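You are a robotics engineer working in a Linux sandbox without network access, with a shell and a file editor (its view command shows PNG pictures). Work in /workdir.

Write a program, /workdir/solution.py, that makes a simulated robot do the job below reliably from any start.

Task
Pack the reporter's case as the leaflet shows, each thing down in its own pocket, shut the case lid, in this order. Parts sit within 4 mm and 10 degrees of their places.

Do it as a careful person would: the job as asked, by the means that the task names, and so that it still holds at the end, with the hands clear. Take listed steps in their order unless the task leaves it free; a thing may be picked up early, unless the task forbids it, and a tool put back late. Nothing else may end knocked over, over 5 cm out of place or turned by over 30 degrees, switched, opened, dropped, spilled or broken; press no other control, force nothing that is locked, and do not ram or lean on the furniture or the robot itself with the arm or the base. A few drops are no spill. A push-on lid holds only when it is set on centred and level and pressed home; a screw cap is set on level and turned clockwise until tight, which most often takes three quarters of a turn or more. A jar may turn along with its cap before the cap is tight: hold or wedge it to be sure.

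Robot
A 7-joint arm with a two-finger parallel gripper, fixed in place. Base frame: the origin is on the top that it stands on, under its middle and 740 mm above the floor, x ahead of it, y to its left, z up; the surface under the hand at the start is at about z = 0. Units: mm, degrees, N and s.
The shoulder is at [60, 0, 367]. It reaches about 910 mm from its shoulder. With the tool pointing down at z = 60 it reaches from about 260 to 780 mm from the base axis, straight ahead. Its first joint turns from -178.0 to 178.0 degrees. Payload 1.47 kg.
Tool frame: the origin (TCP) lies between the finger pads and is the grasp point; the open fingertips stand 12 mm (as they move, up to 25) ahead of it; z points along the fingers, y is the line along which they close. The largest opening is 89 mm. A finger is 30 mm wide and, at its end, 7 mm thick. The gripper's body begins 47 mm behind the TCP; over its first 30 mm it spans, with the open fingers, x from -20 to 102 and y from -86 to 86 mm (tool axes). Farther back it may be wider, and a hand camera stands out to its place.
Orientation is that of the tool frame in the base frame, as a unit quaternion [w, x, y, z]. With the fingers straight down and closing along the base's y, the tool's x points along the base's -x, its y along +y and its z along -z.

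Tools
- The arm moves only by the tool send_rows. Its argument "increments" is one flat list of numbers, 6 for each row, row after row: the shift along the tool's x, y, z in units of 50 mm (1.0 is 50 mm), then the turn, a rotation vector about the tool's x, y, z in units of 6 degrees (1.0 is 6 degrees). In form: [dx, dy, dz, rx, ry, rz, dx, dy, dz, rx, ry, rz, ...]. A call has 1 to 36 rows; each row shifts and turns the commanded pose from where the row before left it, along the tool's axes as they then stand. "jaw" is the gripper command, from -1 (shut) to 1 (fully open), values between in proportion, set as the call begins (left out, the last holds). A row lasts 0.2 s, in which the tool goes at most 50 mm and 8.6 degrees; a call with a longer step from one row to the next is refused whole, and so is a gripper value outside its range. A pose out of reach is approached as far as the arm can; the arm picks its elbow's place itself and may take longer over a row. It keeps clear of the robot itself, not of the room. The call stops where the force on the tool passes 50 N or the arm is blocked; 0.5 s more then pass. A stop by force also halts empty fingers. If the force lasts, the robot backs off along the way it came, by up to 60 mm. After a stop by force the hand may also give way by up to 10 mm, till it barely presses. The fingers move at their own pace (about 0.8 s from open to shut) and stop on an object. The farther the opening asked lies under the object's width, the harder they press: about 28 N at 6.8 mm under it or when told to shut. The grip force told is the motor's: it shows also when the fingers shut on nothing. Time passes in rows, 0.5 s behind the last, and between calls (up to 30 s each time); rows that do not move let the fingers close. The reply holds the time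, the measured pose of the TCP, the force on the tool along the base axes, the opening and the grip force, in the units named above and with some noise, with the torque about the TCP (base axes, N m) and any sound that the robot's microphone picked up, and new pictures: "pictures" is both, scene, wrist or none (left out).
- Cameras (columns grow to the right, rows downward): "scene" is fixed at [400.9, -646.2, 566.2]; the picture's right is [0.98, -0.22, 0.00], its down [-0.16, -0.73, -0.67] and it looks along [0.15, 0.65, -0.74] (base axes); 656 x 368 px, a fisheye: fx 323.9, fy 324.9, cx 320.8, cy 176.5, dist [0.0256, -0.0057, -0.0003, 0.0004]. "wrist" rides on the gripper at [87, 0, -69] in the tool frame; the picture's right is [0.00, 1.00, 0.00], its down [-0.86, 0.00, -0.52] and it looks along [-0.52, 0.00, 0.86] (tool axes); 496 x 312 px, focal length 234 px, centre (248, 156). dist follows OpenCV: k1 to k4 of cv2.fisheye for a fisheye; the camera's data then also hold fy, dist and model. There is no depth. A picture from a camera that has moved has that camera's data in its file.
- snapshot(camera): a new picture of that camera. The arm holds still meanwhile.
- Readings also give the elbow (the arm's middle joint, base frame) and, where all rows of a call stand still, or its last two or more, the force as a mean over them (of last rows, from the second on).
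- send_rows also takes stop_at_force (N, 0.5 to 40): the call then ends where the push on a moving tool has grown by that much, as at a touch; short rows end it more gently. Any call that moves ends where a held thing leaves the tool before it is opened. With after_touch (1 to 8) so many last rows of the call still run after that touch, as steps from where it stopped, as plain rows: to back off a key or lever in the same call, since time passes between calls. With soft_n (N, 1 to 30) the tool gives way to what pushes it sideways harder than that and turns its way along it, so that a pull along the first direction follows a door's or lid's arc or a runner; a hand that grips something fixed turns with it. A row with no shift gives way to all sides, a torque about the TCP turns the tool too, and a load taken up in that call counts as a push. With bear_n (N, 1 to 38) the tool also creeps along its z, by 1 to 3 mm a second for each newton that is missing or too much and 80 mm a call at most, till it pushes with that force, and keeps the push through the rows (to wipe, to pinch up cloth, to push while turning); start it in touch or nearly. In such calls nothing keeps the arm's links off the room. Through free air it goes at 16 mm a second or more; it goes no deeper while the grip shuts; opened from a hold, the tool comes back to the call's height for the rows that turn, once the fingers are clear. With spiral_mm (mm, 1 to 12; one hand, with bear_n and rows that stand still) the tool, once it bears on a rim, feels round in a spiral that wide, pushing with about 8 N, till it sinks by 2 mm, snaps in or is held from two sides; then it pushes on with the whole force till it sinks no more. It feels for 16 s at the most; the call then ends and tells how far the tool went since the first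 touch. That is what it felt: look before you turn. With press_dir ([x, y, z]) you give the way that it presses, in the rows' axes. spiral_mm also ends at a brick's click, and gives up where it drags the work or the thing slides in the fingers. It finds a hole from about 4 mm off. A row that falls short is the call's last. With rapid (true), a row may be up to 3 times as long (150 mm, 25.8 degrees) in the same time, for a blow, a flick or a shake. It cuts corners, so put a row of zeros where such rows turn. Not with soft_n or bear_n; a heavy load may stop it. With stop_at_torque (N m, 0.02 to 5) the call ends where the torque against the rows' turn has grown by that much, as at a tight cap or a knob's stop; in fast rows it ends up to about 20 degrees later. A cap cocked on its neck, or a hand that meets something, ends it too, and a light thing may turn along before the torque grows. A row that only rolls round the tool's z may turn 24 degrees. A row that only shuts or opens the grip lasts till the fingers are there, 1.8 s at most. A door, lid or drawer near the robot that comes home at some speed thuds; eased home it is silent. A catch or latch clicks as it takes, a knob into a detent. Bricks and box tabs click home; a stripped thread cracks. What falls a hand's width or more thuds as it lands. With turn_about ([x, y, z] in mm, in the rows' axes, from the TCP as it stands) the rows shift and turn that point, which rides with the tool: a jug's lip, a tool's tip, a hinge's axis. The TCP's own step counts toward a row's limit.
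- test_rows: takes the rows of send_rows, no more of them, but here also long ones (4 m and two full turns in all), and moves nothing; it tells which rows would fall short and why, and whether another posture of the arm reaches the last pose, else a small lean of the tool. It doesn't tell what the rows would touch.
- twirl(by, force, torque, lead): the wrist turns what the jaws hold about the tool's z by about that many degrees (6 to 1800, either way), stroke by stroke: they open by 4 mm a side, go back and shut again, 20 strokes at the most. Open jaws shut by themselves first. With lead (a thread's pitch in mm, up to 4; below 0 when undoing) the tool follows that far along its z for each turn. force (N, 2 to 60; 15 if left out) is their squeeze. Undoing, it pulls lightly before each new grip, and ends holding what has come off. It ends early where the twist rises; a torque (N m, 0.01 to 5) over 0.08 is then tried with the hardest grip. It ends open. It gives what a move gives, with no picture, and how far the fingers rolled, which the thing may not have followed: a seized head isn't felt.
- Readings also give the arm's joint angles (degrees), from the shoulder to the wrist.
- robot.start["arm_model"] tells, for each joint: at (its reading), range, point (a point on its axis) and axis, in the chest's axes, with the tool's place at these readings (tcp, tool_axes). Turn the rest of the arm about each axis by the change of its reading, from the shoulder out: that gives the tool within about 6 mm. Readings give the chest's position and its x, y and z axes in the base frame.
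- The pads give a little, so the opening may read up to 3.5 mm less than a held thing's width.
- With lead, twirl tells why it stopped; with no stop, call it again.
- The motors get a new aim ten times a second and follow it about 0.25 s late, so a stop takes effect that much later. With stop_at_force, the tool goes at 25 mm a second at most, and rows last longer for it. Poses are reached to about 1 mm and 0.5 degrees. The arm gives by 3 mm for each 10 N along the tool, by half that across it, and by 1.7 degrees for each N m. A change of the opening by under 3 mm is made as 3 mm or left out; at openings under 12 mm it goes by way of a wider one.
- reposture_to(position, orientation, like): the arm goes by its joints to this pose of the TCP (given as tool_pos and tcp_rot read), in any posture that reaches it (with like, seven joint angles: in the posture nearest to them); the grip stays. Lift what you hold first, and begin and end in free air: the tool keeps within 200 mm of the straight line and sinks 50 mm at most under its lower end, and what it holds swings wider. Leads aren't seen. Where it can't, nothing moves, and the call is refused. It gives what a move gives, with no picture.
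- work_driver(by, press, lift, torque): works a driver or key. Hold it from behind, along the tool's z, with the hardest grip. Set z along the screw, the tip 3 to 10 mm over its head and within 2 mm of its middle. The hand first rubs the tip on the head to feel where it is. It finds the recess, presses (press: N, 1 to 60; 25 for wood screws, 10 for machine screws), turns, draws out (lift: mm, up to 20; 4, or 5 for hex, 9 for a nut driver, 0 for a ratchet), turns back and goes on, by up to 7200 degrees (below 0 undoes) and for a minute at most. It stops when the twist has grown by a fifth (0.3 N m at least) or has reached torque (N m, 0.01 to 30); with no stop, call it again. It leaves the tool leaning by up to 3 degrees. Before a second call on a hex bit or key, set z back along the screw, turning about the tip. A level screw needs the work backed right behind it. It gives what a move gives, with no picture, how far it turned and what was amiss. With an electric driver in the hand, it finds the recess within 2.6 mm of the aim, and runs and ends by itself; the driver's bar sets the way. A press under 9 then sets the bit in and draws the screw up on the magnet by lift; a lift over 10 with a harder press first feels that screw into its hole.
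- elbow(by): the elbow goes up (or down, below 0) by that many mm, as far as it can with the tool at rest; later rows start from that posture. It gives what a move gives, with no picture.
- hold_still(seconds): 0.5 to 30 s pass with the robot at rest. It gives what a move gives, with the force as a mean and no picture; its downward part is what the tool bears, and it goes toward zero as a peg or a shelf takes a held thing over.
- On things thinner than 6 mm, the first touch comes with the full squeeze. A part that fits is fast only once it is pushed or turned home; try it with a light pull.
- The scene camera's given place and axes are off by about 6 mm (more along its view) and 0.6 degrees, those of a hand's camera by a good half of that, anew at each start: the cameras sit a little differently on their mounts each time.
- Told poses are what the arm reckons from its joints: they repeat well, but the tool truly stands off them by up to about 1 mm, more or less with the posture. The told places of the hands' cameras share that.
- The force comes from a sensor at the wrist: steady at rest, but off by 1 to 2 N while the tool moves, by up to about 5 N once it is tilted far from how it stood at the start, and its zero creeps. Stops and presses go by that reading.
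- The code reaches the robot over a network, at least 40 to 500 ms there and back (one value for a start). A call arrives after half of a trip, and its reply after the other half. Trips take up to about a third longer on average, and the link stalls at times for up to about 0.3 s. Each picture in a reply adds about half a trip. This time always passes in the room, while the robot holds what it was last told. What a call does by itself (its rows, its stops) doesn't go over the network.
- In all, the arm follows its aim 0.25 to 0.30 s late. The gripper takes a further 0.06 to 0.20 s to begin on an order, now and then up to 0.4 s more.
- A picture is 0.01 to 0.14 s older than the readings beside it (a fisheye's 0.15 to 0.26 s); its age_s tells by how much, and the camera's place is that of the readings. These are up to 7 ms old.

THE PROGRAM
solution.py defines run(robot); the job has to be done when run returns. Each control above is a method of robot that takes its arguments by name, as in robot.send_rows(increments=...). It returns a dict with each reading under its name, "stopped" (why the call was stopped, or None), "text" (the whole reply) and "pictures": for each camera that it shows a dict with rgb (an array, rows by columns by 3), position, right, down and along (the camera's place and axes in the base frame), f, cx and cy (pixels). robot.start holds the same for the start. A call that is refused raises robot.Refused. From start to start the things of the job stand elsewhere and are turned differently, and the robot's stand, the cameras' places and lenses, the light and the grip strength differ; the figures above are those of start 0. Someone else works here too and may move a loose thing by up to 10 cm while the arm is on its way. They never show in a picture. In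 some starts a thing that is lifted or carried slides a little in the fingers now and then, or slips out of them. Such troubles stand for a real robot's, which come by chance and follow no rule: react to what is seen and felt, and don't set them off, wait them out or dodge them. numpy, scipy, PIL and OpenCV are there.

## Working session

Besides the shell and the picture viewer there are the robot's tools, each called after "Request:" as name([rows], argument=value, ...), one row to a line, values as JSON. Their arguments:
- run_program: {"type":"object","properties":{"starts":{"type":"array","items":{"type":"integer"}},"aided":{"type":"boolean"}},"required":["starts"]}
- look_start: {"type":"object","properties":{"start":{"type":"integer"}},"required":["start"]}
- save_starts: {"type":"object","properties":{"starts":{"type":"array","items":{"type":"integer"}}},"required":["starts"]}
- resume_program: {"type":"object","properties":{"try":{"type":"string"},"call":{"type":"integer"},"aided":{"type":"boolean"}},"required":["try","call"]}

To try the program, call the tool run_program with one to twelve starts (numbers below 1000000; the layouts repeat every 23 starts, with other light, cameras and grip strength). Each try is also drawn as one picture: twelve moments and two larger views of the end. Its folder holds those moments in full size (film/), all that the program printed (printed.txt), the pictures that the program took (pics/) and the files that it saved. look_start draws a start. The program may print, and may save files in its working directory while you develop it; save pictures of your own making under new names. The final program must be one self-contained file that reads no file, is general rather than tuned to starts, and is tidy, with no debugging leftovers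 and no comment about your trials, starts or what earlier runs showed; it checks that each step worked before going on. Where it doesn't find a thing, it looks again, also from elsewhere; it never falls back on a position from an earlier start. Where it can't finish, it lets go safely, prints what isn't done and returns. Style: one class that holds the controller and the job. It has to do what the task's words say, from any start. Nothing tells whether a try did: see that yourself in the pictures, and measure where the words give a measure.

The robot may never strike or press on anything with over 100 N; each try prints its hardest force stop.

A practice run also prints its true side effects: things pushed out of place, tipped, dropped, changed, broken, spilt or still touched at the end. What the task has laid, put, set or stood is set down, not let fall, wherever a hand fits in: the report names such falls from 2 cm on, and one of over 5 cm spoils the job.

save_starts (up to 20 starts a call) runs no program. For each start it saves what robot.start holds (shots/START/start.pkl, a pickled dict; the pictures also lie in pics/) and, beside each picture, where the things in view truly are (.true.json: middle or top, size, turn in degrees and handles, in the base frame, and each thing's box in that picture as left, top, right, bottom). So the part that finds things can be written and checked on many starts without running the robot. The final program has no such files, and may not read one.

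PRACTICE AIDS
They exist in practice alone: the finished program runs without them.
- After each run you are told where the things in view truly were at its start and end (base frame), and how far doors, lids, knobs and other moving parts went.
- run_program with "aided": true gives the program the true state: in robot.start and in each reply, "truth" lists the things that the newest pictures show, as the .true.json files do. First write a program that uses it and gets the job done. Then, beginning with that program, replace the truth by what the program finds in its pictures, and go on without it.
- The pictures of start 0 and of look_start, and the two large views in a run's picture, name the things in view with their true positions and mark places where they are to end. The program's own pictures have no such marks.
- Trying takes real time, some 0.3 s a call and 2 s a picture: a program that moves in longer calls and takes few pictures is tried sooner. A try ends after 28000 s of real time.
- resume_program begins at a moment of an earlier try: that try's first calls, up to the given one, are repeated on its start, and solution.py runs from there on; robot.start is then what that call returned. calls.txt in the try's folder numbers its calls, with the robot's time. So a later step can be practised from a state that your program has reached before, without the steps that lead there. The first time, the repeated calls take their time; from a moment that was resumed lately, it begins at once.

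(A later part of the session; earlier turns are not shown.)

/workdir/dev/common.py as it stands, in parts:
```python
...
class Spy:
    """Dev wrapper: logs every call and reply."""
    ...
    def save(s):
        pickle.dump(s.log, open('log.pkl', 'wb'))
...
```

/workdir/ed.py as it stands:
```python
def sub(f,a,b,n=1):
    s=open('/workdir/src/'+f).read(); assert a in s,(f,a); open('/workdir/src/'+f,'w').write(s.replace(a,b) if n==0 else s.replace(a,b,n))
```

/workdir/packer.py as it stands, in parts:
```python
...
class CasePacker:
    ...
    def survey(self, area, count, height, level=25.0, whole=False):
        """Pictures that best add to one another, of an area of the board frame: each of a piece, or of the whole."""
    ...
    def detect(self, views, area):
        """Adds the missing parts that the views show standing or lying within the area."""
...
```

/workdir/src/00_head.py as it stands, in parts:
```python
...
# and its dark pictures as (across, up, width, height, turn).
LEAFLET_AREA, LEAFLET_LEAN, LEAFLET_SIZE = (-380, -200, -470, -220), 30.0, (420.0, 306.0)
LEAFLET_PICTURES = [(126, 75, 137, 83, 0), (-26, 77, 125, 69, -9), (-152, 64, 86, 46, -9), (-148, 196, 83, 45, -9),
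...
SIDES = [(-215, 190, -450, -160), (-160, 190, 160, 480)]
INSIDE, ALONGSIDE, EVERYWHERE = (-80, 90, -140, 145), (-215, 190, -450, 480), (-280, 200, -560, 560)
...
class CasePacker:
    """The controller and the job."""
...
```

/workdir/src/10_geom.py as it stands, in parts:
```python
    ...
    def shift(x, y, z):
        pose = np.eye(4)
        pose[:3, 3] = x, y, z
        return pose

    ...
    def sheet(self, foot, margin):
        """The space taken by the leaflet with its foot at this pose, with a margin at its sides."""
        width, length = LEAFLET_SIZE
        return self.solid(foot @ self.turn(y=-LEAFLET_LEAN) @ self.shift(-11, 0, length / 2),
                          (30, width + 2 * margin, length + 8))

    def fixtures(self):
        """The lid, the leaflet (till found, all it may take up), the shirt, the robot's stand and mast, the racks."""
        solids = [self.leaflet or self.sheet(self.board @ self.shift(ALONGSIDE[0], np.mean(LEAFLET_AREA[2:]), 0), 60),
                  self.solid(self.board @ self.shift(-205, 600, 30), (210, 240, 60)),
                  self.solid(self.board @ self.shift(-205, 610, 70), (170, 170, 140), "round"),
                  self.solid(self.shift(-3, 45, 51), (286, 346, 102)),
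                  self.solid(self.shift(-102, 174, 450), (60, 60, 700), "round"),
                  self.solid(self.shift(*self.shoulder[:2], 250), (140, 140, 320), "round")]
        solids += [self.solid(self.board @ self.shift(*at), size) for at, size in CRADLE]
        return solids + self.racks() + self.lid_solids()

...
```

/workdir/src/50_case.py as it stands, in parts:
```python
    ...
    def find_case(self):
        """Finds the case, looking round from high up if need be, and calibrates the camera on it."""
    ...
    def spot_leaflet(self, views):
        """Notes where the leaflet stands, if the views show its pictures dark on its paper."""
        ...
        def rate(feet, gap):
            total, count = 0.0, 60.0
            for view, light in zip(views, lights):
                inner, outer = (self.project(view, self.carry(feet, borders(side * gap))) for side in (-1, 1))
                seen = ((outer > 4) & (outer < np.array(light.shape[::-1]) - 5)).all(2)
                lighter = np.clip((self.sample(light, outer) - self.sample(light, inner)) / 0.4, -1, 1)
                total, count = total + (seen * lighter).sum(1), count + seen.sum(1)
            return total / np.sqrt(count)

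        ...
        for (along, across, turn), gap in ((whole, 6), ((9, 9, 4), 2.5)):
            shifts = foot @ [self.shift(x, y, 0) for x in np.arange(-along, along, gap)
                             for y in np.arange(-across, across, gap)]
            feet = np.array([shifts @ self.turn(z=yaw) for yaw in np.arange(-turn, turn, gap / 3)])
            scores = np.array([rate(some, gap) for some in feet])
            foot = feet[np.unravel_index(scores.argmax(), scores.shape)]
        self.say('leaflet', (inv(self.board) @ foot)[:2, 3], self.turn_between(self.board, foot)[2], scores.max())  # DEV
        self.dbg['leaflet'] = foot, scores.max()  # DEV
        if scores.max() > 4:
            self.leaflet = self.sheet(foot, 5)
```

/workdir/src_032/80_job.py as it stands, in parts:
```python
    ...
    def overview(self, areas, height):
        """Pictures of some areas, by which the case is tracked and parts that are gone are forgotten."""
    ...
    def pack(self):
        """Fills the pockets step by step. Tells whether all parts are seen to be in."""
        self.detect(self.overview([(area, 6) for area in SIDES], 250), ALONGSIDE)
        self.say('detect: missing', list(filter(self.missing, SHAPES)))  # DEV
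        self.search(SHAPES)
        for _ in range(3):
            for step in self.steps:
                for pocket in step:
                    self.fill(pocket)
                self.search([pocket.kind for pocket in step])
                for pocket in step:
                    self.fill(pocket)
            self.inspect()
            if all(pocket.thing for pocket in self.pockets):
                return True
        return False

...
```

View /workdir/v/a.png

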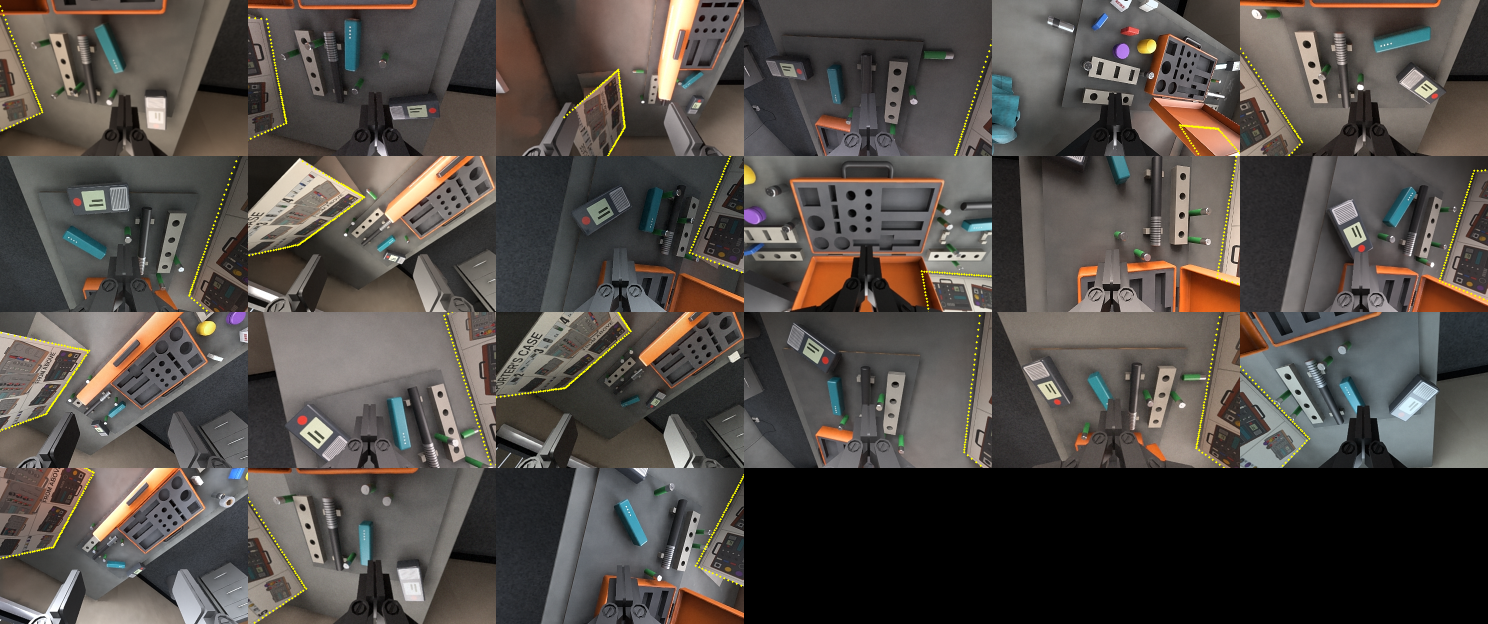

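```bash
cd /workdir && python - <<'E'
from ed import sub
sub('00_head.py','(-380, -200, -470, -220)','(-350, -180, -470, -200)')
sub('10_geom.py','''        solids = [self.leaflet or self.sheet(self.board @ self.shift(ALONGSIDE[0], np.mean(LEAFLET_AREA[2:]), 0), 60),
''','''        foremost = self.board @ self.shift(LEAFLET_AREA[1], np.mean(LEAFLET_AREA[2:]), 0)
        solids = [self.leaflet or self.sheet(foremost, 90),
''')
sub('50_case.py','''        if scores.max() > 4:
            self.leaflet = self.sheet(foot, 5)
''','''        if scores.max() > 3:
            self.leaflet = self.sheet(foot, 5)

    def find_leaflet(self):
        """Looks for the leaflet, so that the arm can work close to it. Its whole area is shunned if it isn't found."""
        views = []
        for height in (330, 380, 430):
            if not self.leaflet:
                views += self.survey(LEAFLET_AREA, 2, height, 60)
                self.spot_leaflet(views)
''')
sub('50_case.py','total, count = 0.0, 60.0','total, count = np.zeros(len(feet)), 60.0')
sub('80_job.py','''        self.detect(self.overview(''','''        self.find_leaflet()
        self.detect(self.overview(''')
E
cat > dev/exp6.py <<'E'
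def run(robot):
    import io, contextlib
    robot = Spy(robot); p = CasePacker(robot); p.dbg = {}; out = io.StringIO()
    with contextlib.redirect_stdout(out):
        p.find_case(); p.find_leaflet(); V = p.overview([(area, 6) for area in SIDES], 250); p.detect(V, ALONGSIDE)
    robot.save(); open('say.txt','w').write(out.getvalue()); pickle.dump((p.board, p.mount), open('cal2.pkl', 'wb'))
    pickle.dump((p.dbg['leaflet'][0], [(t.kind, t.pose, t.level) for t in p.things]), open('scene.pkl', 'wb'))
    print([l for l in out.getvalue().split('\n') if 'leaflet' in l or 'STOP' in l or 'leant' in l], len(V), len(p.things))
E
./build.sh dev/exp6.py
```

```text
(no output)
```

Request:
run_program(starts=[0,48,3,7,54,9,10,12,14,17,19,22], aided=true)

```text
start 0: the program ran to its end; ended at 66 s after 36 calls; force stops 0; side effects: none; picture: runs/034_start0/film.png
truly, at the start (base frame, mm): field recorder middle [500.0, -604.0, 25.0], turned -82.0 degrees; interview microphone middle [329.0, -520.0, 26.0], turned 90.0 degrees; teal battery pack middle [392.0, -456.0, 25.0], turned -68.0 degrees; green spare cell middle [216.0, -454.0, 25.0], turned -16.0 degrees; green spare cell middle [216.0, -598.0, 25.0], turned -127.0 degrees; green spare cell middle [294.0, -565.0, 35.0], turned 32.0 degrees; green spare cell middle [390.0, -573.0, 35.0], turned 99.0 degrees; barrel adaptor middle [384.0, -29.0, 36.0], turned -97.0 degrees; barrel adaptor middle [434.0, 85.0, 36.0], turned 35.0 degrees; barrel adaptor middle [265.0, 95.0, 40.0], turned 90.0 degrees; red card wallet middle [502.0, 205.0, 16.0], turned 175.0 degrees; blue card wallet middle [310.0, 199.0, 16.0], turned -4.0 degrees; white card wallet middle [454.0, 147.0, 31.0],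 turned -179.0 degrees; gaffer tape roll middle [521.0, 110.0, 23.0], turned -52.0 degrees; purple earphone pod middle [400.0, 160.0, 23.0], turned -86.0 degrees; yellow wind muff middle [532.0, 25.0, 33.0], turned -62.0 degrees
truly, at the end (base frame, mm): field recorder middle [500.0, -604.0, 25.0], turned -82.0 degrees; interview microphone middle [329.0, -520.0, 26.0], turned 90.0 degrees; teal battery pack middle [392.0, -456.0, 25.0], turned -68.0 degrees; green spare cell middle [216.0, -454.0, 25.0], turned -16.0 degrees; green spare cell middle [216.0, -598.0, 25.0], turned -127.0 degrees; green spare cell middle [294.0, -565.0, 35.0], turned 32.0 degrees; green spare cell middle [390.0, -573.0, 35.0], turned 99.0 degrees; barrel adaptor middle [384.0, -29.0, 36.0], turned -97.0 degrees; barrel adaptor middle [434.0, 85.0, 36.0], turned 35.0 degrees; barrel adaptor middle [265.0, 95.0, 40.0], turned 90.0 degrees; red card wallet middle [502.0, 205.0, 16.0], turned 175.0 degrees; blue card wallet middle [310.0, 199.0, 16.0], turned -4.0 degrees; white card wallet middle [454.0, 147.0, 31.0], turned -179.0 degrees; gaffer tape roll middle [521.0, 110.0, 23.0], turned -52.0 degrees; purple earphone pod middle [400.0, 160.0, 23.0], turned -86.0 degrees; yellow wind muff middle [532.0, 25.0, 33.0], turned -62.0 degrees
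['[11] leaflet [-303.41, -294.87] -4.0 5.75'] 12 17

start 48: the program ran to its end; ended at 62 s after 36 calls; force stops 0; side effects: none; picture: runs/034_start48/film.png
truly, at the start (base frame, mm): field recorder middle [712.0, 495.0, 25.0], turned 174.0 degrees; interview microphone middle [620.0, 329.0, 26.0], turned 180.0 degrees; teal battery pack middle [551.0, 429.0, 25.0], turned -37.0 degrees; green spare cell middle [523.0, 185.0, 7.0], turned 179.0 degrees; green spare cell middle [555.0, 364.0, 35.0], turned 116.0 degrees; green spare cell middle [670.0, 214.0, 25.0], turned -101.0 degrees; green spare cell middle [609.0, 289.0, 35.0], turned -135.0 degrees; barrel adaptor middle [-41.0, 441.0, 36.0], turned -116.0 degrees; barrel adaptor middle [21.0, 302.0, 36.0], turned 42.0 degrees; barrel adaptor middle [91.0, 302.0, 36.0], turned 127.0 degrees; red card wallet middle [147.0, 348.0, 31.0], turned -89.0 degrees; blue card wallet middle [-63.0, 515.0, 31.0], turned -92.0 degrees; white card wallet middle [158.0, 266.0, 31.0], turned -105.0 degrees; gaffer tape roll middle [109.0, 405.0, 23.0], turned 48.0 degrees; purple earphone pod middle [-52.0, 351.0, 23.0], turned -8.0 degrees; yellow wind muff middle [27.0, 434.0, 33.0], turned 99.0 degrees
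truly, at the end (base frame, mm): field recorder middle [712.0, 495.0, 25.0], turned 174.0 degrees; interview microphone middle [620.0, 329.0, 26.0], turned 180.0 degrees; teal battery pack middle [551.0, 429.0, 25.0], turned -37.0 degrees; green spare cell middle [555.0, 364.0, 35.0], turned 116.0 degrees; green spare cell middle [670.0, 214.0, 25.0], turned -101.0 degrees; green spare cell middle [609.0, 289.0, 35.0], turned -135.0 degrees; barrel adaptor middle [21.0, 302.0, 36.0], turned 42.0 degrees; barrel adaptor middle [91.0, 302.0, 36.0], turned 127.0 degrees; red card wallet middle [147.0, 348.0, 31.0], turned -89.0 degrees; blue card wallet middle [-63.0, 515.0, 31.0], turned -92.0 degrees; white card wallet middle [158.0, 266.0, 31.0], turned -105.0 degrees; gaffer tape roll middle [109.0, 405.0, 23.0], turned 48.0 degrees; purple earphone pod middle [-52.0, 351.0, 23.0], turned -8.0 degrees; yellow wind muff middle [27.0, 434.0, 33.0], turned 99.0 degrees; news cube middle [40.0, 542.0, 27.0], turned -83.0 degrees; case lid middle [335.0, 241.0, 142.0], turned to 105.0 degrees (shut 0.0, open 105.0)
truly, parts that move: case lid turns from 0 (shut) to 105 (open) degrees: 105 at the start, 105 to 105 on the way, 105 at the end
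['[11] leaflet [-271.09, -390.92] 5.17 5.41'] 12 17

start 3: the program ran to its end; ended at 71 s after 36 calls; force stops 0; side effects: none; picture: runs/034_start3/film.png
truly, at the start (base frame, mm): field recorder middle [530.0, -560.0, 25.0], turned -180.0 degrees; interview microphone middle [329.0, -520.0, 26.0], turned 90.0 degrees; teal battery pack middle [405.0, -525.0, 25.0], turned 90.0 degrees; green spare cell middle [195.0, -612.0, 7.0], turned 92.0 degrees; green spare cell middle [370.0, -438.0, 35.0], turned -38.0 degrees; green spare cell middle [257.0, -406.0, 35.0], turned 30.0 degrees; green spare cell middle [229.0, -535.0, 35.0], turned 152.0 degrees; barrel adaptor middle [357.0, 133.0, 36.0], turned 71.0 degrees; barrel adaptor middle [297.0, -22.0, 36.0], turned -37.0 degrees; barrel adaptor middle [447.0, 74.0, 36.0], turned 127.0 degrees; red card wallet middle [343.0, -51.0, 31.0], turned 48.0 degrees; blue card wallet middle [481.0, -45.0, 31.0], turned 23.0 degrees; white card wallet middle [298.0, 101.0, 31.0], turned 142.0 degrees; gaffer tape roll middle [399.0, 14.0, 23.0], turned 20.0 degrees; purple earphone pod middle [534.0, 173.0, 20.0], turned 151.0 degrees; yellow wind muff middle [533.0, -6.0, 33.0], turned -95.0 degrees
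truly, at the end (base frame, mm): field recorder middle [530.0, -560.0, 25.0], turned -180.0 degrees; interview microphone middle [329.0, -520.0, 26.0], turned 90.0 degrees; teal battery pack middle [405.0, -525.0, 25.0], turned 90.0 degrees; green spare cell middle [195.0, -612.0, 7.0], turned 92.0 degrees; green spare cell middle [370.0, -438.0, 35.0], turned -38.0 degrees; green spare cell middle [257.0, -406.0, 35.0], turned 30.0 degrees; green spare cell middle [229.0, -535.0, 35.0], turned 152.0 degrees; barrel adaptor middle [357.0, 133.0, 36.0], turned 71.0 degrees; barrel adaptor middle [297.0, -22.0, 36.0], turned -37.0 degrees; barrel adaptor middle [447.0, 74.0, 36.0], turned 127.0 degrees; red card wallet middle [343.0, -51.0, 31.0], turned 48.0 degrees; blue card wallet middle [481.0, -45.0, 31.0], turned 23.0 degrees; white card wallet middle [298.0, 101.0, 31.0], turned 142.0 degrees; gaffer tape roll middle [399.0, 14.0, 23.0], turned 20.0 degrees; purple earphone pod middle [534.0, 173.0, 20.0], turned 151.0 degrees; yellow wind muff middle [533.0, -6.0, 33.0], turned -95.0 degrees
['[11] leaflet [-289.17, -258.86] 8.33 4.87'] 12 17

start 7: the program ran to its end; ended at 68 s after 36 calls; force stops 0; side effects: none; picture: runs/034_start7/film.png
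truly, at the start (base frame, mm): field recorder middle [419.0, -627.0, 25.0], turned 4.0 degrees; interview microphone middle [329.0, -520.0, 26.0], turned 90.0 degrees; teal battery pack middle [461.0, -525.0, 25.0], turned -39.0 degrees; green spare cell middle [366.0, -555.0, 35.0], turned -160.0 degrees; green spare cell middle [364.0, -487.0, 35.0], turned 22.0 degrees; green spare cell middle [241.0, -475.0, 35.0], turned -37.0 degrees; green spare cell middle [271.0, -405.0, 35.0], turned 46.0 degrees; barrel adaptor middle [280.0, -50.0, 36.0], turned 5.0 degrees; barrel adaptor middle [384.0, 197.0, 10.0], turned -2.0 degrees; barrel adaptor middle [269.0, 160.0, 36.0], turned 149.0 degrees; red card wallet middle [304.0, 109.0, 31.0], turned -4.0 degrees; blue card wallet middle [485.0, 153.0, 31.0], turned -97.0 degrees; white card wallet middle [406.0, 48.0, 31.0], turned -94.0 degrees; gaffer tape roll middle [400.0, -6.0, 23.0], turned -145.0 degrees; purple earphone pod middle [426.0, 141.0, 23.0], turned -150.0 degrees; yellow wind muff middle [486.0, 25.0, 33.0], turned -45.0 degrees
truly, at the end (base frame, mm): field recorder middle [419.0, -627.0, 25.0], turned 4.0 degrees; interview microphone middle [329.0, -520.0, 26.0], turned 90.0 degrees; teal battery pack middle [461.0, -525.0, 25.0], turned -39.0 degrees; green spare cell middle [366.0, -555.0, 35.0], turned -160.0 degrees; green spare cell middle [364.0, -487.0, 35.0], turned 22.0 degrees; green spare cell middle [241.0, -475.0, 35.0], turned -37.0 degrees; green spare cell middle [271.0, -405.0, 35.0], turned 46.0 degrees; barrel adaptor middle [280.0, -50.0, 36.0], turned 5.0 degrees; barrel adaptor middle [384.0, 197.0, 10.0], turned -2.0 degrees; barrel adaptor middle [269.0, 160.0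, 36.0], turned 149.0 degrees; red card wallet middle [304.0, 109.0, 31.0], turned -4.0 degrees; blue card wallet middle [485.0, 153.0, 31.0], turned -97.0 degrees; white card wallet middle [406.0, 48.0, 31.0], turned -94.0 degrees; gaffer tape roll middle [400.0, -6.0, 23.0], turned -145.0 degrees; purple earphone pod middle [426.0, 141.0, 23.0], turned -150.0 degrees; yellow wind muff middle [486.0, 25.0, 33.0], turned -45.0 degrees
['[11] leaflet [-234.87, -255.41] 5.17 5.64'] 12 17

start 54: the program ran to its end; ended at 81 s after 38 calls; force stops 0; side effects: none; picture: runs/034_start54/film.png
truly, at the start (base frame, mm): field recorder middle [586.0, -518.0, 25.0], turned 89.0 degrees; interview microphone middle [379.0, -570.0, 26.0], turned 90.0 degrees; teal battery pack middle [487.0, -621.0, 25.0], turned -130.0 degrees; green spare cell middle [345.0, -642.0, 35.0], turned -10.0 degrees; green spare cell middle [323.0, -468.0, 35.0], turned -113.0 degrees; green spare cell middle [422.0, -496.0, 35.0], turned 159.0 degrees; green spare cell middle [415.0, -572.0, 35.0], turned 107.0 degrees; barrel adaptor middle [492.0, 109.0, 36.0], turned 15.0 degrees; barrel adaptor middle [354.0, -56.0, 36.0], turned -35.0 degrees; barrel adaptor middle [313.0, 81.0, 36.0], turned -88.0 degrees; red card wallet middle [543.0, -105.0, 31.0], turned -79.0 degrees; blue card wallet middle [452.0, 53.0, 31.0], turned 114.0 degrees; white card wallet middle [357.0, 95.0, 31.0], turned 48.0 degrees; gaffer tape roll middle [470.0, -65.0, 23.0], turned 90.0 degrees; purple earphone pod middle [457.0, 1.0, 23.0], turned -176.0 degrees; yellow wind muff middle [571.0, -49.0, 33.0], turned 31.0 degrees
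truly, at the end (base frame, mm): field recorder middle [586.0, -518.0, 25.0], turned 89.0 degrees; interview microphone middle [379.0, -570.0, 26.0], turned 90.0 degrees; teal battery pack middle [487.0, -621.0, 25.0], turned -130.0 degrees; green spare cell middle [345.0, -642.0, 35.0], turned -10.0 degrees; green spare cell middle [415.0, -572.0, 35.0], turned 107.0 degrees; barrel adaptor middle [492.0, 109.0, 36.0], turned 15.0 degrees; barrel adaptor middle [354.0, -56.0, 36.0], turned -35.0 degrees; barrel adaptor middle [313.0, 81.0, 36.0], turned -88.0 degrees; red card wallet middle [543.0, -105.0, 31.0], turned -79.0 degrees; blue card wallet middle [452.0, 53.0, 31.0], turned 114.0 degrees; white card wallet middle [357.0, 95.0, 31.0], turned 48.0 degrees; gaffer tape roll middle [470.0, -65.0, 23.0], turned 90.0 degrees; purple earphone pod middle [457.0, 1.0, 23.0], turned -176.0 degrees; yellow wind muff middle [571.0, -49.0, 33.0], turned 31.0 degrees; news cube middle [593.0, 27.0, 27.0], turned 49.0 degrees; case lid middle [291.0, -285.0, 142.0], turned to 105.0 degrees (shut 0.0, open 105.0)
truly, parts that move: case lid turns from 0 (shut) to 105 (open) degrees: 105 at the start, 105 to 105 on the way, 105 at the end
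['[13] leaflet [-228.65, -249.19] 14.33 6.13'] 12 16

start 9: the program ran to its end; ended at 70 s after 34 calls; force stops 0; side effects: none; picture: runs/034_start9/film.png
truly, at the start (base frame, mm): field recorder middle [779.0, 0.0, 25.0], turned -110.0 degrees; interview microphone middle [636.0, -100.0, 26.0], turned 135.0 degrees; teal battery pack middle [693.0, -49.0, 25.0], turned 135.0 degrees; green spare cell middle [574.0, -198.0, 25.0], turned -10.0 degrees; green spare cell middle [663.0, 46.0, 35.0], turned 143.0 degrees; green spare cell middle [465.0, -120.0, 7.0], turned 136.0 degrees; green spare cell middle [624.0, -232.0, 35.0], turned 140.0 degrees; barrel adaptor middle [283.0, 224.0, 36.0], turned -91.0 degrees; barrel adaptor middle [374.0, 453.0, 36.0], turned -48.0 degrees; barrel adaptor middle [303.0, 346.0, 36.0], turned 38.0 degrees; red card wallet middle [191.0, 407.0, 31.0], turned -158.0 degrees; blue card wallet middle [95.0, 368.0, 6.0], turned -133.0 degrees; white card wallet middle [280.0, 504.0, 31.0], turned -169.0 degrees; gaffer tape roll middle [449.0, 402.0, 20.0], turned 139.0 degrees; purple earphone pod middle [257.0, 434.0, 23.0], turned 75.0 degrees; yellow wind muff middle [358.0, 393.0, 33.0], turned -156.0 degrees
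truly, at the end (base frame, mm): field recorder middle [779.0, 0.0, 25.0], turned -110.0 degrees; interview microphone middle [636.0, -100.0, 26.0], turned 135.0 degrees; green spare cell middle [574.0, -198.0, 25.0], turned -10.0 degrees; barrel adaptor middle [283.0, 224.0, 36.0], turned -91.0 degrees; barrel adaptor middle [374.0, 453.0, 36.0], turned -48.0 degrees; barrel adaptor middle [303.0, 346.0, 36.0], turned 38.0 degrees; red card wallet middle [191.0, 407.0, 31.0], turned -158.0 degrees; blue card wallet middle [95.0, 368.0, 6.0], turned -133.0 degrees; white card wallet middle [280.0, 504.0, 31.0], turned -169.0 degrees; gaffer tape roll middle [449.0, 402.0, 20.0], turned 139.0 degrees; purple earphone pod middle [257.0, 434.0, 23.0], turned 75.0 degrees; yellow wind muff middle [358.0, 393.0, 33.0], turned -156.0 degrees; news cube middle [336.0, 526.0, 23.0], turned -51.0 degrees; case lid middle [372.0, 40.0, 142.0], turned to 105.0 degrees (shut 0.0, open 105.0); orange reporter case middle [490.0, 158.0, 30.0], turned 135.0 degrees; grey parts board middle [474.0, 142.0, 14.0], turned 135.0 degrees
truly, parts that move: case lid turns from 0 (shut) to 105 (open) degrees: 105 at the start, 105 to 105 on the way, 105 at the end
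['[9] leaflet [-237.76, -417.19] -10.0 3.35'] 12 17

start 10: the program ran to its end; ended at 68 s after 34 calls; force stops 0; side effects: none; picture: runs/034_start10/film.png
truly, at the start (base frame, mm): field recorder middle [821.0, -20.0, 25.0], turned 91.0 degrees; interview microphone middle [706.0, -170.0, 26.0], turned 135.0 degrees; teal battery pack middle [764.0, -120.0, 25.0], turned 135.0 degrees; green spare cell middle [690.0, -198.0, 35.0], turned -46.0 degrees; green spare cell middle [707.0, -114.0, 35.0], turned 116.0 degrees; green spare cell middle [772.0, -182.0, 35.0], turned 142.0 degrees; barrel adaptor middle [346.0, 417.0, 36.0], turned -53.0 degrees; barrel adaptor middle [407.0, 364.0, 36.0], turned 25.0 degrees; barrel adaptor middle [388.0, 295.0, 36.0], turned -5.0 degrees; red card wallet middle [315.0, 237.0, 35.0], turned 135.0 degrees; blue card wallet middle [340.0, 144.0, 31.0], turned 152.0 degrees; white card wallet middle [253.0, 325.0, 31.0], turned 119.0 degrees; gaffer tape roll middle [406.0, 208.0, 23.0], turned 49.0 degrees; purple earphone pod middle [525.0, 335.0, 19.0], turned 15.0 degrees; yellow wind muff middle [327.0, 334.0, 33.0], turned -140.0 degrees; news cube middle [416.0, 436.0, 25.0], turned -3.0 degrees
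truly, at the end (base frame, mm): field recorder middle [821.0, -20.0, 25.0], turned 91.0 degrees; interview microphone middle [706.0, -170.0, 26.0], turned 135.0 degrees; teal battery pack middle [764.0, -120.0, 25.0], turned 135.0 degrees; green spare cell middle [690.0, -198.0, 35.0], turned -46.0 degrees; green spare cell middle [707.0, -114.0, 35.0], turned 116.0 degrees; green spare cell middle [772.0, -182.0, 35.0], turned 142.0 degrees; barrel adaptor middle [346.0, 417.0, 36.0], turned -53.0 degrees; barrel adaptor middle [407.0, 364.0, 36.0], turned 25.0 degrees; barrel adaptor middle [388.0, 295.0, 36.0], turned -5.0 degrees; red card wallet middle [315.0, 237.0, 35.0], turned 135.0 degrees; blue card wallet middle [340.0, 144.0, 31.0], turned 152.0 degrees; white card wallet middle [253.0, 325.0, 31.0], turned 119.0 degrees; gaffer tape roll middle [406.0, 208.0, 23.0], turned 49.0 degrees; purple earphone pod middle [525.0, 335.0, 19.0], turned 15.0 degrees; yellow wind muff middle [327.0, 334.0, 33.0], turned -140.0 degrees; news cube middle [416.0, 436.0, 25.0], turned -3.0 degrees
['[9] leaflet [-247.3, -411.66] -11.67 3.2'] 12 17

start 12: the program ran to its end; ended at 74 s after 36 calls; force stops 0; side effects: none; picture: runs/034_start12/film.png
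truly, at the start (base frame, mm): field recorder middle [710.0, 519.0, 25.0], turned 72.0 degrees; interview microphone middle [620.0, 329.0, 26.0], turned -180.0 degrees; teal battery pack middle [704.0, 418.0, 25.0], turned 20.0 degrees; green spare cell middle [538.0, 227.0, 35.0], turned 46.0 degrees; green spare cell middle [553.0, 409.0, 35.0], turned -25.0 degrees; green spare cell middle [601.0, 229.0, 35.0], turned 92.0 degrees; green spare cell middle [514.0, 365.0, 35.0], turned -134.0 degrees; barrel adaptor middle [0.0, 406.0, 36.0], turned -107.0 degrees; barrel adaptor middle [-48.0, 316.0, 36.0], turned 130.0 degrees; barrel adaptor middle [52.0, 294.0, 36.0], turned 22.0 degrees; red card wallet middle [6.0, 303.0, 31.0], turned -99.0 degrees; blue card wallet middle [-33.0, 473.0, 31.0], turned 156.0 degrees; white card wallet middle [11.0, 502.0, 31.0], turned -81.0 degrees; gaffer tape roll middle [109.0, 435.0, 23.0], turned 43.0 degrees; purple earphone pod middle [140.0, 500.0, 23.0], turned 89.0 degrees; yellow wind muff middle [74.0, 528.0, 33.0], turned -9.0 degrees
truly, at the end (base frame, mm): field recorder middle [710.0, 519.0, 25.0], turned 72.0 degrees; interview microphone middle [620.0, 329.0, 26.0], turned -180.0 degrees; teal battery pack middle [704.0, 418.0, 25.0], turned 20.0 degrees; green spare cell middle [538.0, 227.0, 35.0], turned 46.0 degrees; green spare cell middle [553.0, 409.0, 35.0], turned -25.0 degrees; green spare cell middle [601.0, 229.0, 35.0], turned 92.0 degrees; green spare cell middle [514.0, 365.0, 35.0], turned -134.0 degrees; barrel adaptor middle [0.0, 406.0, 36.0], turned -107.0 degrees; barrel adaptor middle [-48.0, 316.0, 36.0], turned 130.0 degrees; barrel adaptor middle [52.0, 294.0, 36.0], turned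 22.0 degrees; red card wallet middle [6.0, 303.0, 31.0], turned -99.0 degrees; blue card wallet middle [-33.0, 473.0, 31.0], turned 156.0 degrees; white card wallet middle [11.0, 502.0, 31.0], turned -81.0 degrees; gaffer tape roll middle [109.0, 435.0, 23.0], turned 43.0 degrees; purple earphone pod middle [140.0, 500.0, 23.0], turned 89.0 degrees; yellow wind muff middle [74.0, 528.0, 33.0], turned -9.0 degrees
['[11] leaflet [-295.35, -288.07] -4.83 4.84'] 12 17

start 14: the program ran to its end; ended at 70 s after 34 calls; force stops 0; side effects: none; picture: runs/034_start14/film.png
truly, at the start (base frame, mm): field recorder middle [804.0, -101.0, 24.0], turned -156.0 degrees; interview microphone middle [636.0, -100.0, 26.0], turned 135.0 degrees; teal battery pack middle [672.0, -10.0, 25.0], turned 135.0 degrees; green spare cell middle [508.0, -114.0, 35.0], turned 99.0 degrees; green spare cell middle [596.0, -204.0, 35.0], turned -175.0 degrees; green spare cell middle [617.0, -12.0, 35.0], turned 118.0 degrees; green spare cell middle [731.0, -66.0, 35.0], turned 112.0 degrees; barrel adaptor middle [206.0, 284.0, 36.0], turned -170.0 degrees; barrel adaptor middle [257.0, 450.0, 36.0], turned 160.0 degrees; barrel adaptor middle [155.0, 290.0, 40.0], turned 135.0 degrees; red card wallet middle [324.0, 511.0, 31.0], turned -139.0 degrees; blue card wallet middle [296.0, 473.0, 31.0], turned -172.0 degrees; white card wallet middle [423.0, 353.0, 31.0], turned 166.0 degrees; gaffer tape roll middle [166.0, 368.0, 23.0], turned 57.0 degrees; purple earphone pod middle [299.0, 374.0, 23.0], turned -84.0 degrees; yellow wind muff middle [330.0, 287.0, 33.0], turned 87.0 degrees
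truly, at the end (base frame, mm): interview microphone middle [636.0, -100.0, 26.0], turned 135.0 degrees; green spare cell middle [617.0, -12.0, 35.0], turned 118.0 degrees; barrel adaptor middle [206.0, 284.0, 36.0], turned -170.0 degrees; barrel adaptor middle [257.0, 450.0, 36.0], turned 160.0 degrees; barrel adaptor middle [155.0, 290.0, 40.0], turned 135.0 degrees; red card wallet middle [324.0, 511.0, 31.0], turned -139.0 degrees; blue card wallet middle [296.0, 473.0, 31.0], turned -172.0 degrees; white card wallet middle [423.0, 353.0, 31.0], turned 166.0 degrees; gaffer tape roll middle [166.0, 368.0, 23.0], turned 57.0 degrees; purple earphone pod middle [299.0, 374.0, 23.0], turned -84.0 degrees; yellow wind muff middle [330.0, 287.0, 33.0], turned 87.0 degrees; news cube middle [347.0, 443.0, 27.0], turned -148.0 degrees; case lid middle [372.0, 40.0, 142.0], turned to 105.0 degrees (shut 0.0, open 105.0); orange reporter case middle [490.0, 158.0, 30.0], turned 135.0 degrees; grey parts board middle [474.0, 142.0, 14.0], turned 135.0 degrees
truly, parts that move: case lid turns from 0 (shut) to 105 (open) degrees: 105 at the start, 105 to 105 on the way, 105 at the end
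['[9] leaflet [-204.87, -339.41] 4.33 3.79'] 12 17

start 17: the program ran to its end; ended at 75 s after 36 calls; force stops 0; side effects: none; picture: runs/034_start17/film.png
truly, at the start (base frame, mm): field recorder middle [442.0, -641.0, 24.0], turned 149.0 degrees; interview microphone middle [329.0, -520.0, 26.0], turned 90.0 degrees; teal battery pack middle [405.0, -525.0, 25.0], turned 90.0 degrees; green spare cell middle [391.0, -450.0, 35.0], turned 116.0 degrees; green spare cell middle [292.0, -536.0, 35.0], turned -161.0 degrees; green spare cell middle [280.0, -420.0, 35.0], turned 44.0 degrees; green spare cell middle [230.0, -410.0, 35.0], turned -8.0 degrees; barrel adaptor middle [362.0, 134.0, 36.0], turned -130.0 degrees; barrel adaptor middle [480.0, -54.0, 36.0], turned 113.0 degrees; barrel adaptor middle [301.0, 98.0, 36.0], turned -28.0 degrees; red card wallet middle [305.0, 56.0, 31.0], turned 2.0 degrees; blue card wallet middle [291.0, -46.0, 31.0], turned 100.0 degrees; white card wallet middle [391.0, 32.0, 31.0], turned -10.0 degrees; gaffer tape roll middle [512.0, 175.0, 19.0], turned -47.0 degrees; purple earphone pod middle [466.0, 40.0, 23.0], turned -150.0 degrees; yellow wind muff middle [535.0, -7.0, 33.0], turned 122.0 degrees
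truly, at the end (base frame, mm): field recorder middle [442.0, -641.0, 24.0], turned 149.0 degrees; interview microphone middle [329.0, -520.0, 26.0], turned 90.0 degrees; teal battery pack middle [405.0, -525.0, 25.0], turned 90.0 degrees; green spare cell middle [391.0, -450.0, 35.0], turned 116.0 degrees; green spare cell middle [292.0, -536.0, 35.0], turned -161.0 degrees; green spare cell middle [280.0, -420.0, 35.0], turned 44.0 degrees; green spare cell middle [230.0, -410.0, 35.0], turned -8.0 degrees; barrel adaptor middle [362.0, 134.0, 36.0], turned -130.0 degrees; barrel adaptor middle [480.0, -54.0, 36.0], turned 113.0 degrees; barrel adaptor middle [301.0, 98.0, 36.0], turned -28.0 degrees; red card wallet middle [305.0, 56.0, 31.0], turned 2.0 degrees; blue card wallet middle [291.0, -46.0, 31.0], turned 100.0 degrees; white card wallet middle [391.0, 32.0, 31.0], turned -10.0 degrees; gaffer tape roll middle [512.0, 175.0, 19.0], turned -47.0 degrees; purple earphone pod middle [466.0, 40.0, 23.0], turned -150.0 degrees; yellow wind muff middle [535.0, -7.0, 33.0], turned 122.0 degrees
['[11] leaflet [-267.0, -351.87] 15.5 5.58'] 12 17

start 19: the program ran to its end; ended at 58 s after 34 calls; force stops 0; side effects: none; picture: runs/034_start19/film.png
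truly, at the start (base frame, mm): field recorder middle [807.0, -70.0, 25.0], turned -89.0 degrees; interview microphone middle [638.0, -168.0, 26.0], turned 135.0 degrees; teal battery pack middle [695.0, -137.0, 25.0], turned 143.0 degrees; green spare cell middle [586.0, -258.0, 35.0], turned -89.0 degrees; green spare cell middle [547.0, -225.0, 35.0], turned -69.0 degrees; green spare cell middle [607.0, -87.0, 35.0], turned 166.0 degrees; green spare cell middle [627.0, -41.0, 35.0], turned 179.0 degrees; barrel adaptor middle [209.0, 218.0, 36.0], turned 153.0 degrees; barrel adaptor middle [409.0, 274.0, 36.0], turned 46.0 degrees; barrel adaptor middle [194.0, 400.0, 9.0], turned -134.0 degrees; red card wallet middle [303.0, 450.0, 31.0], turned -92.0 degrees; blue card wallet middle [270.0, 301.0, 31.0], turned -35.0 degrees; white card wallet middle [379.0, 386.0, 31.0], turned -102.0 degrees; gaffer tape roll middle [343.0, 251.0, 23.0], turned 135.0 degrees; purple earphone pod middle [312.0, 344.0, 23.0], turned -84.0 degrees; yellow wind muff middle [382.0, 318.0, 33.0], turned 135.0 degrees
truly, at the end (base frame, mm): field recorder middle [807.0, -70.0, 25.0], turned -89.0 degrees; interview microphone middle [638.0, -168.0, 26.0], turned 135.0 degrees; teal battery pack middle [695.0, -137.0, 25.0], turned 143.0 degrees; green spare cell middle [586.0, -258.0, 35.0], turned -89.0 degrees; green spare cell middle [547.0, -225.0, 35.0], turned -69.0 degrees; green spare cell middle [607.0, -87.0, 35.0], turned 166.0 degrees; green spare cell middle [627.0, -41.0, 35.0], turned 179.0 degrees; barrel adaptor middle [209.0, 218.0, 36.0], turned 153.0 degrees; barrel adaptor middle [409.0, 274.0, 36.0], turned 46.0 degrees; barrel adaptor middle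 [194.0, 400.0, 9.0], turned -134.0 degrees; red card wallet middle [303.0, 450.0, 31.0], turned -92.0 degrees; blue card wallet middle [270.0, 301.0, 31.0], turned -35.0 degrees; white card wallet middle [379.0, 386.0, 31.0], turned -102.0 degrees; gaffer tape roll middle [343.0, 251.0, 23.0], turned 135.0 degrees; purple earphone pod middle [312.0, 344.0, 23.0], turned -84.0 degrees; yellow wind muff middle [382.0, 318.0, 33.0], turned 135.0 degrees
['[9] leaflet [-247.13, -252.89] 8.83 3.14'] 12 17

start 22: the program ran to its end; ended at 69 s after 38 calls; force stops 0; side effects: none; picture: runs/034_start22/film.png
truly, at the start (base frame, mm): field recorder middle [842.0, -50.0, 25.0], turned 37.0 degrees; interview microphone middle [636.0, -100.0, 26.0], turned 135.0 degrees; teal battery pack middle [721.0, -2.0, 25.0], turned 2.0 degrees; green spare cell middle [561.0, -160.0, 35.0], turned -83.0 degrees; green spare cell middle [590.0, 9.0, 35.0], turned -128.0 degrees; green spare cell middle [749.0, -105.0, 35.0], turned 82.0 degrees; green spare cell middle [592.0, -189.0, 35.0], turned -37.0 degrees; barrel adaptor middle [307.0, 238.0, 36.0], turned 10.0 degrees; barrel adaptor middle [442.0, 382.0, 36.0], turned -147.0 degrees; barrel adaptor middle [270.0, 385.0, 36.0], turned -178.0 degrees; red card wallet middle [171.0, 357.0, 31.0], turned 137.0 degrees; blue card wallet middle [267.0, 180.0, 31.0], turned 28.0 degrees; white card wallet middle [364.0, 349.0, 31.0], turned -146.0 degrees; gaffer tape roll middle [320.0, 325.0, 23.0], turned -26.0 degrees; purple earphone pod middle [298.0, 472.0, 23.0], turned 60.0 degrees; yellow wind muff middle [377.0, 427.0, 33.0], turned 159.0 degrees
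truly, at the end (base frame, mm): field recorder middle [842.0, -50.0, 25.0], turned 37.0 degrees; interview microphone middle [636.0, -100.0, 26.0], turned 135.0 degrees; green spare cell middle [590.0, 9.0, 35.0], turned -128.0 degrees; green spare cell middle [749.0, -105.0, 35.0], turned 82.0 degrees; barrel adaptor middle [307.0, 238.0, 36.0], turned 10.0 degrees; barrel adaptor middle [442.0, 382.0, 36.0], turned -147.0 degrees; barrel adaptor middle [270.0, 385.0, 36.0], turned -178.0 degrees; red card wallet middle [171.0, 357.0, 31.0], turned 137.0 degrees; blue card wallet middle [267.0, 180.0, 31.0], turned 28.0 degrees; white card wallet middle [364.0, 349.0, 31.0], turned -146.0 degrees; gaffer tape roll middle [320.0, 325.0, 23.0], turned -26.0 degrees; purple earphone pod middle [298.0, 472.0, 23.0], turned 60.0 degrees; yellow wind muff middle [377.0, 427.0, 33.0], turned 159.0 degrees; news cube middle [195.0, 450.0, 23.0], turned 53.0 degrees; case lid middle [372.0, 40.0, 142.0], turned to 105.0 degrees (shut 0.0, open 105.0); orange reporter case middle [490.0, 158.0, 30.0], turned 135.0 degrees
truly, parts that move: case lid turns from 0 (shut) to 105 (open) degrees: 105 at the start, 105 to 105 on the way, 105 at the end
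['[9] leaflet [-303.09, -414.57] -19.67 2.96', '[13] leaflet [-304.72, -413.29] -19.67 6.86'] 12 17
```

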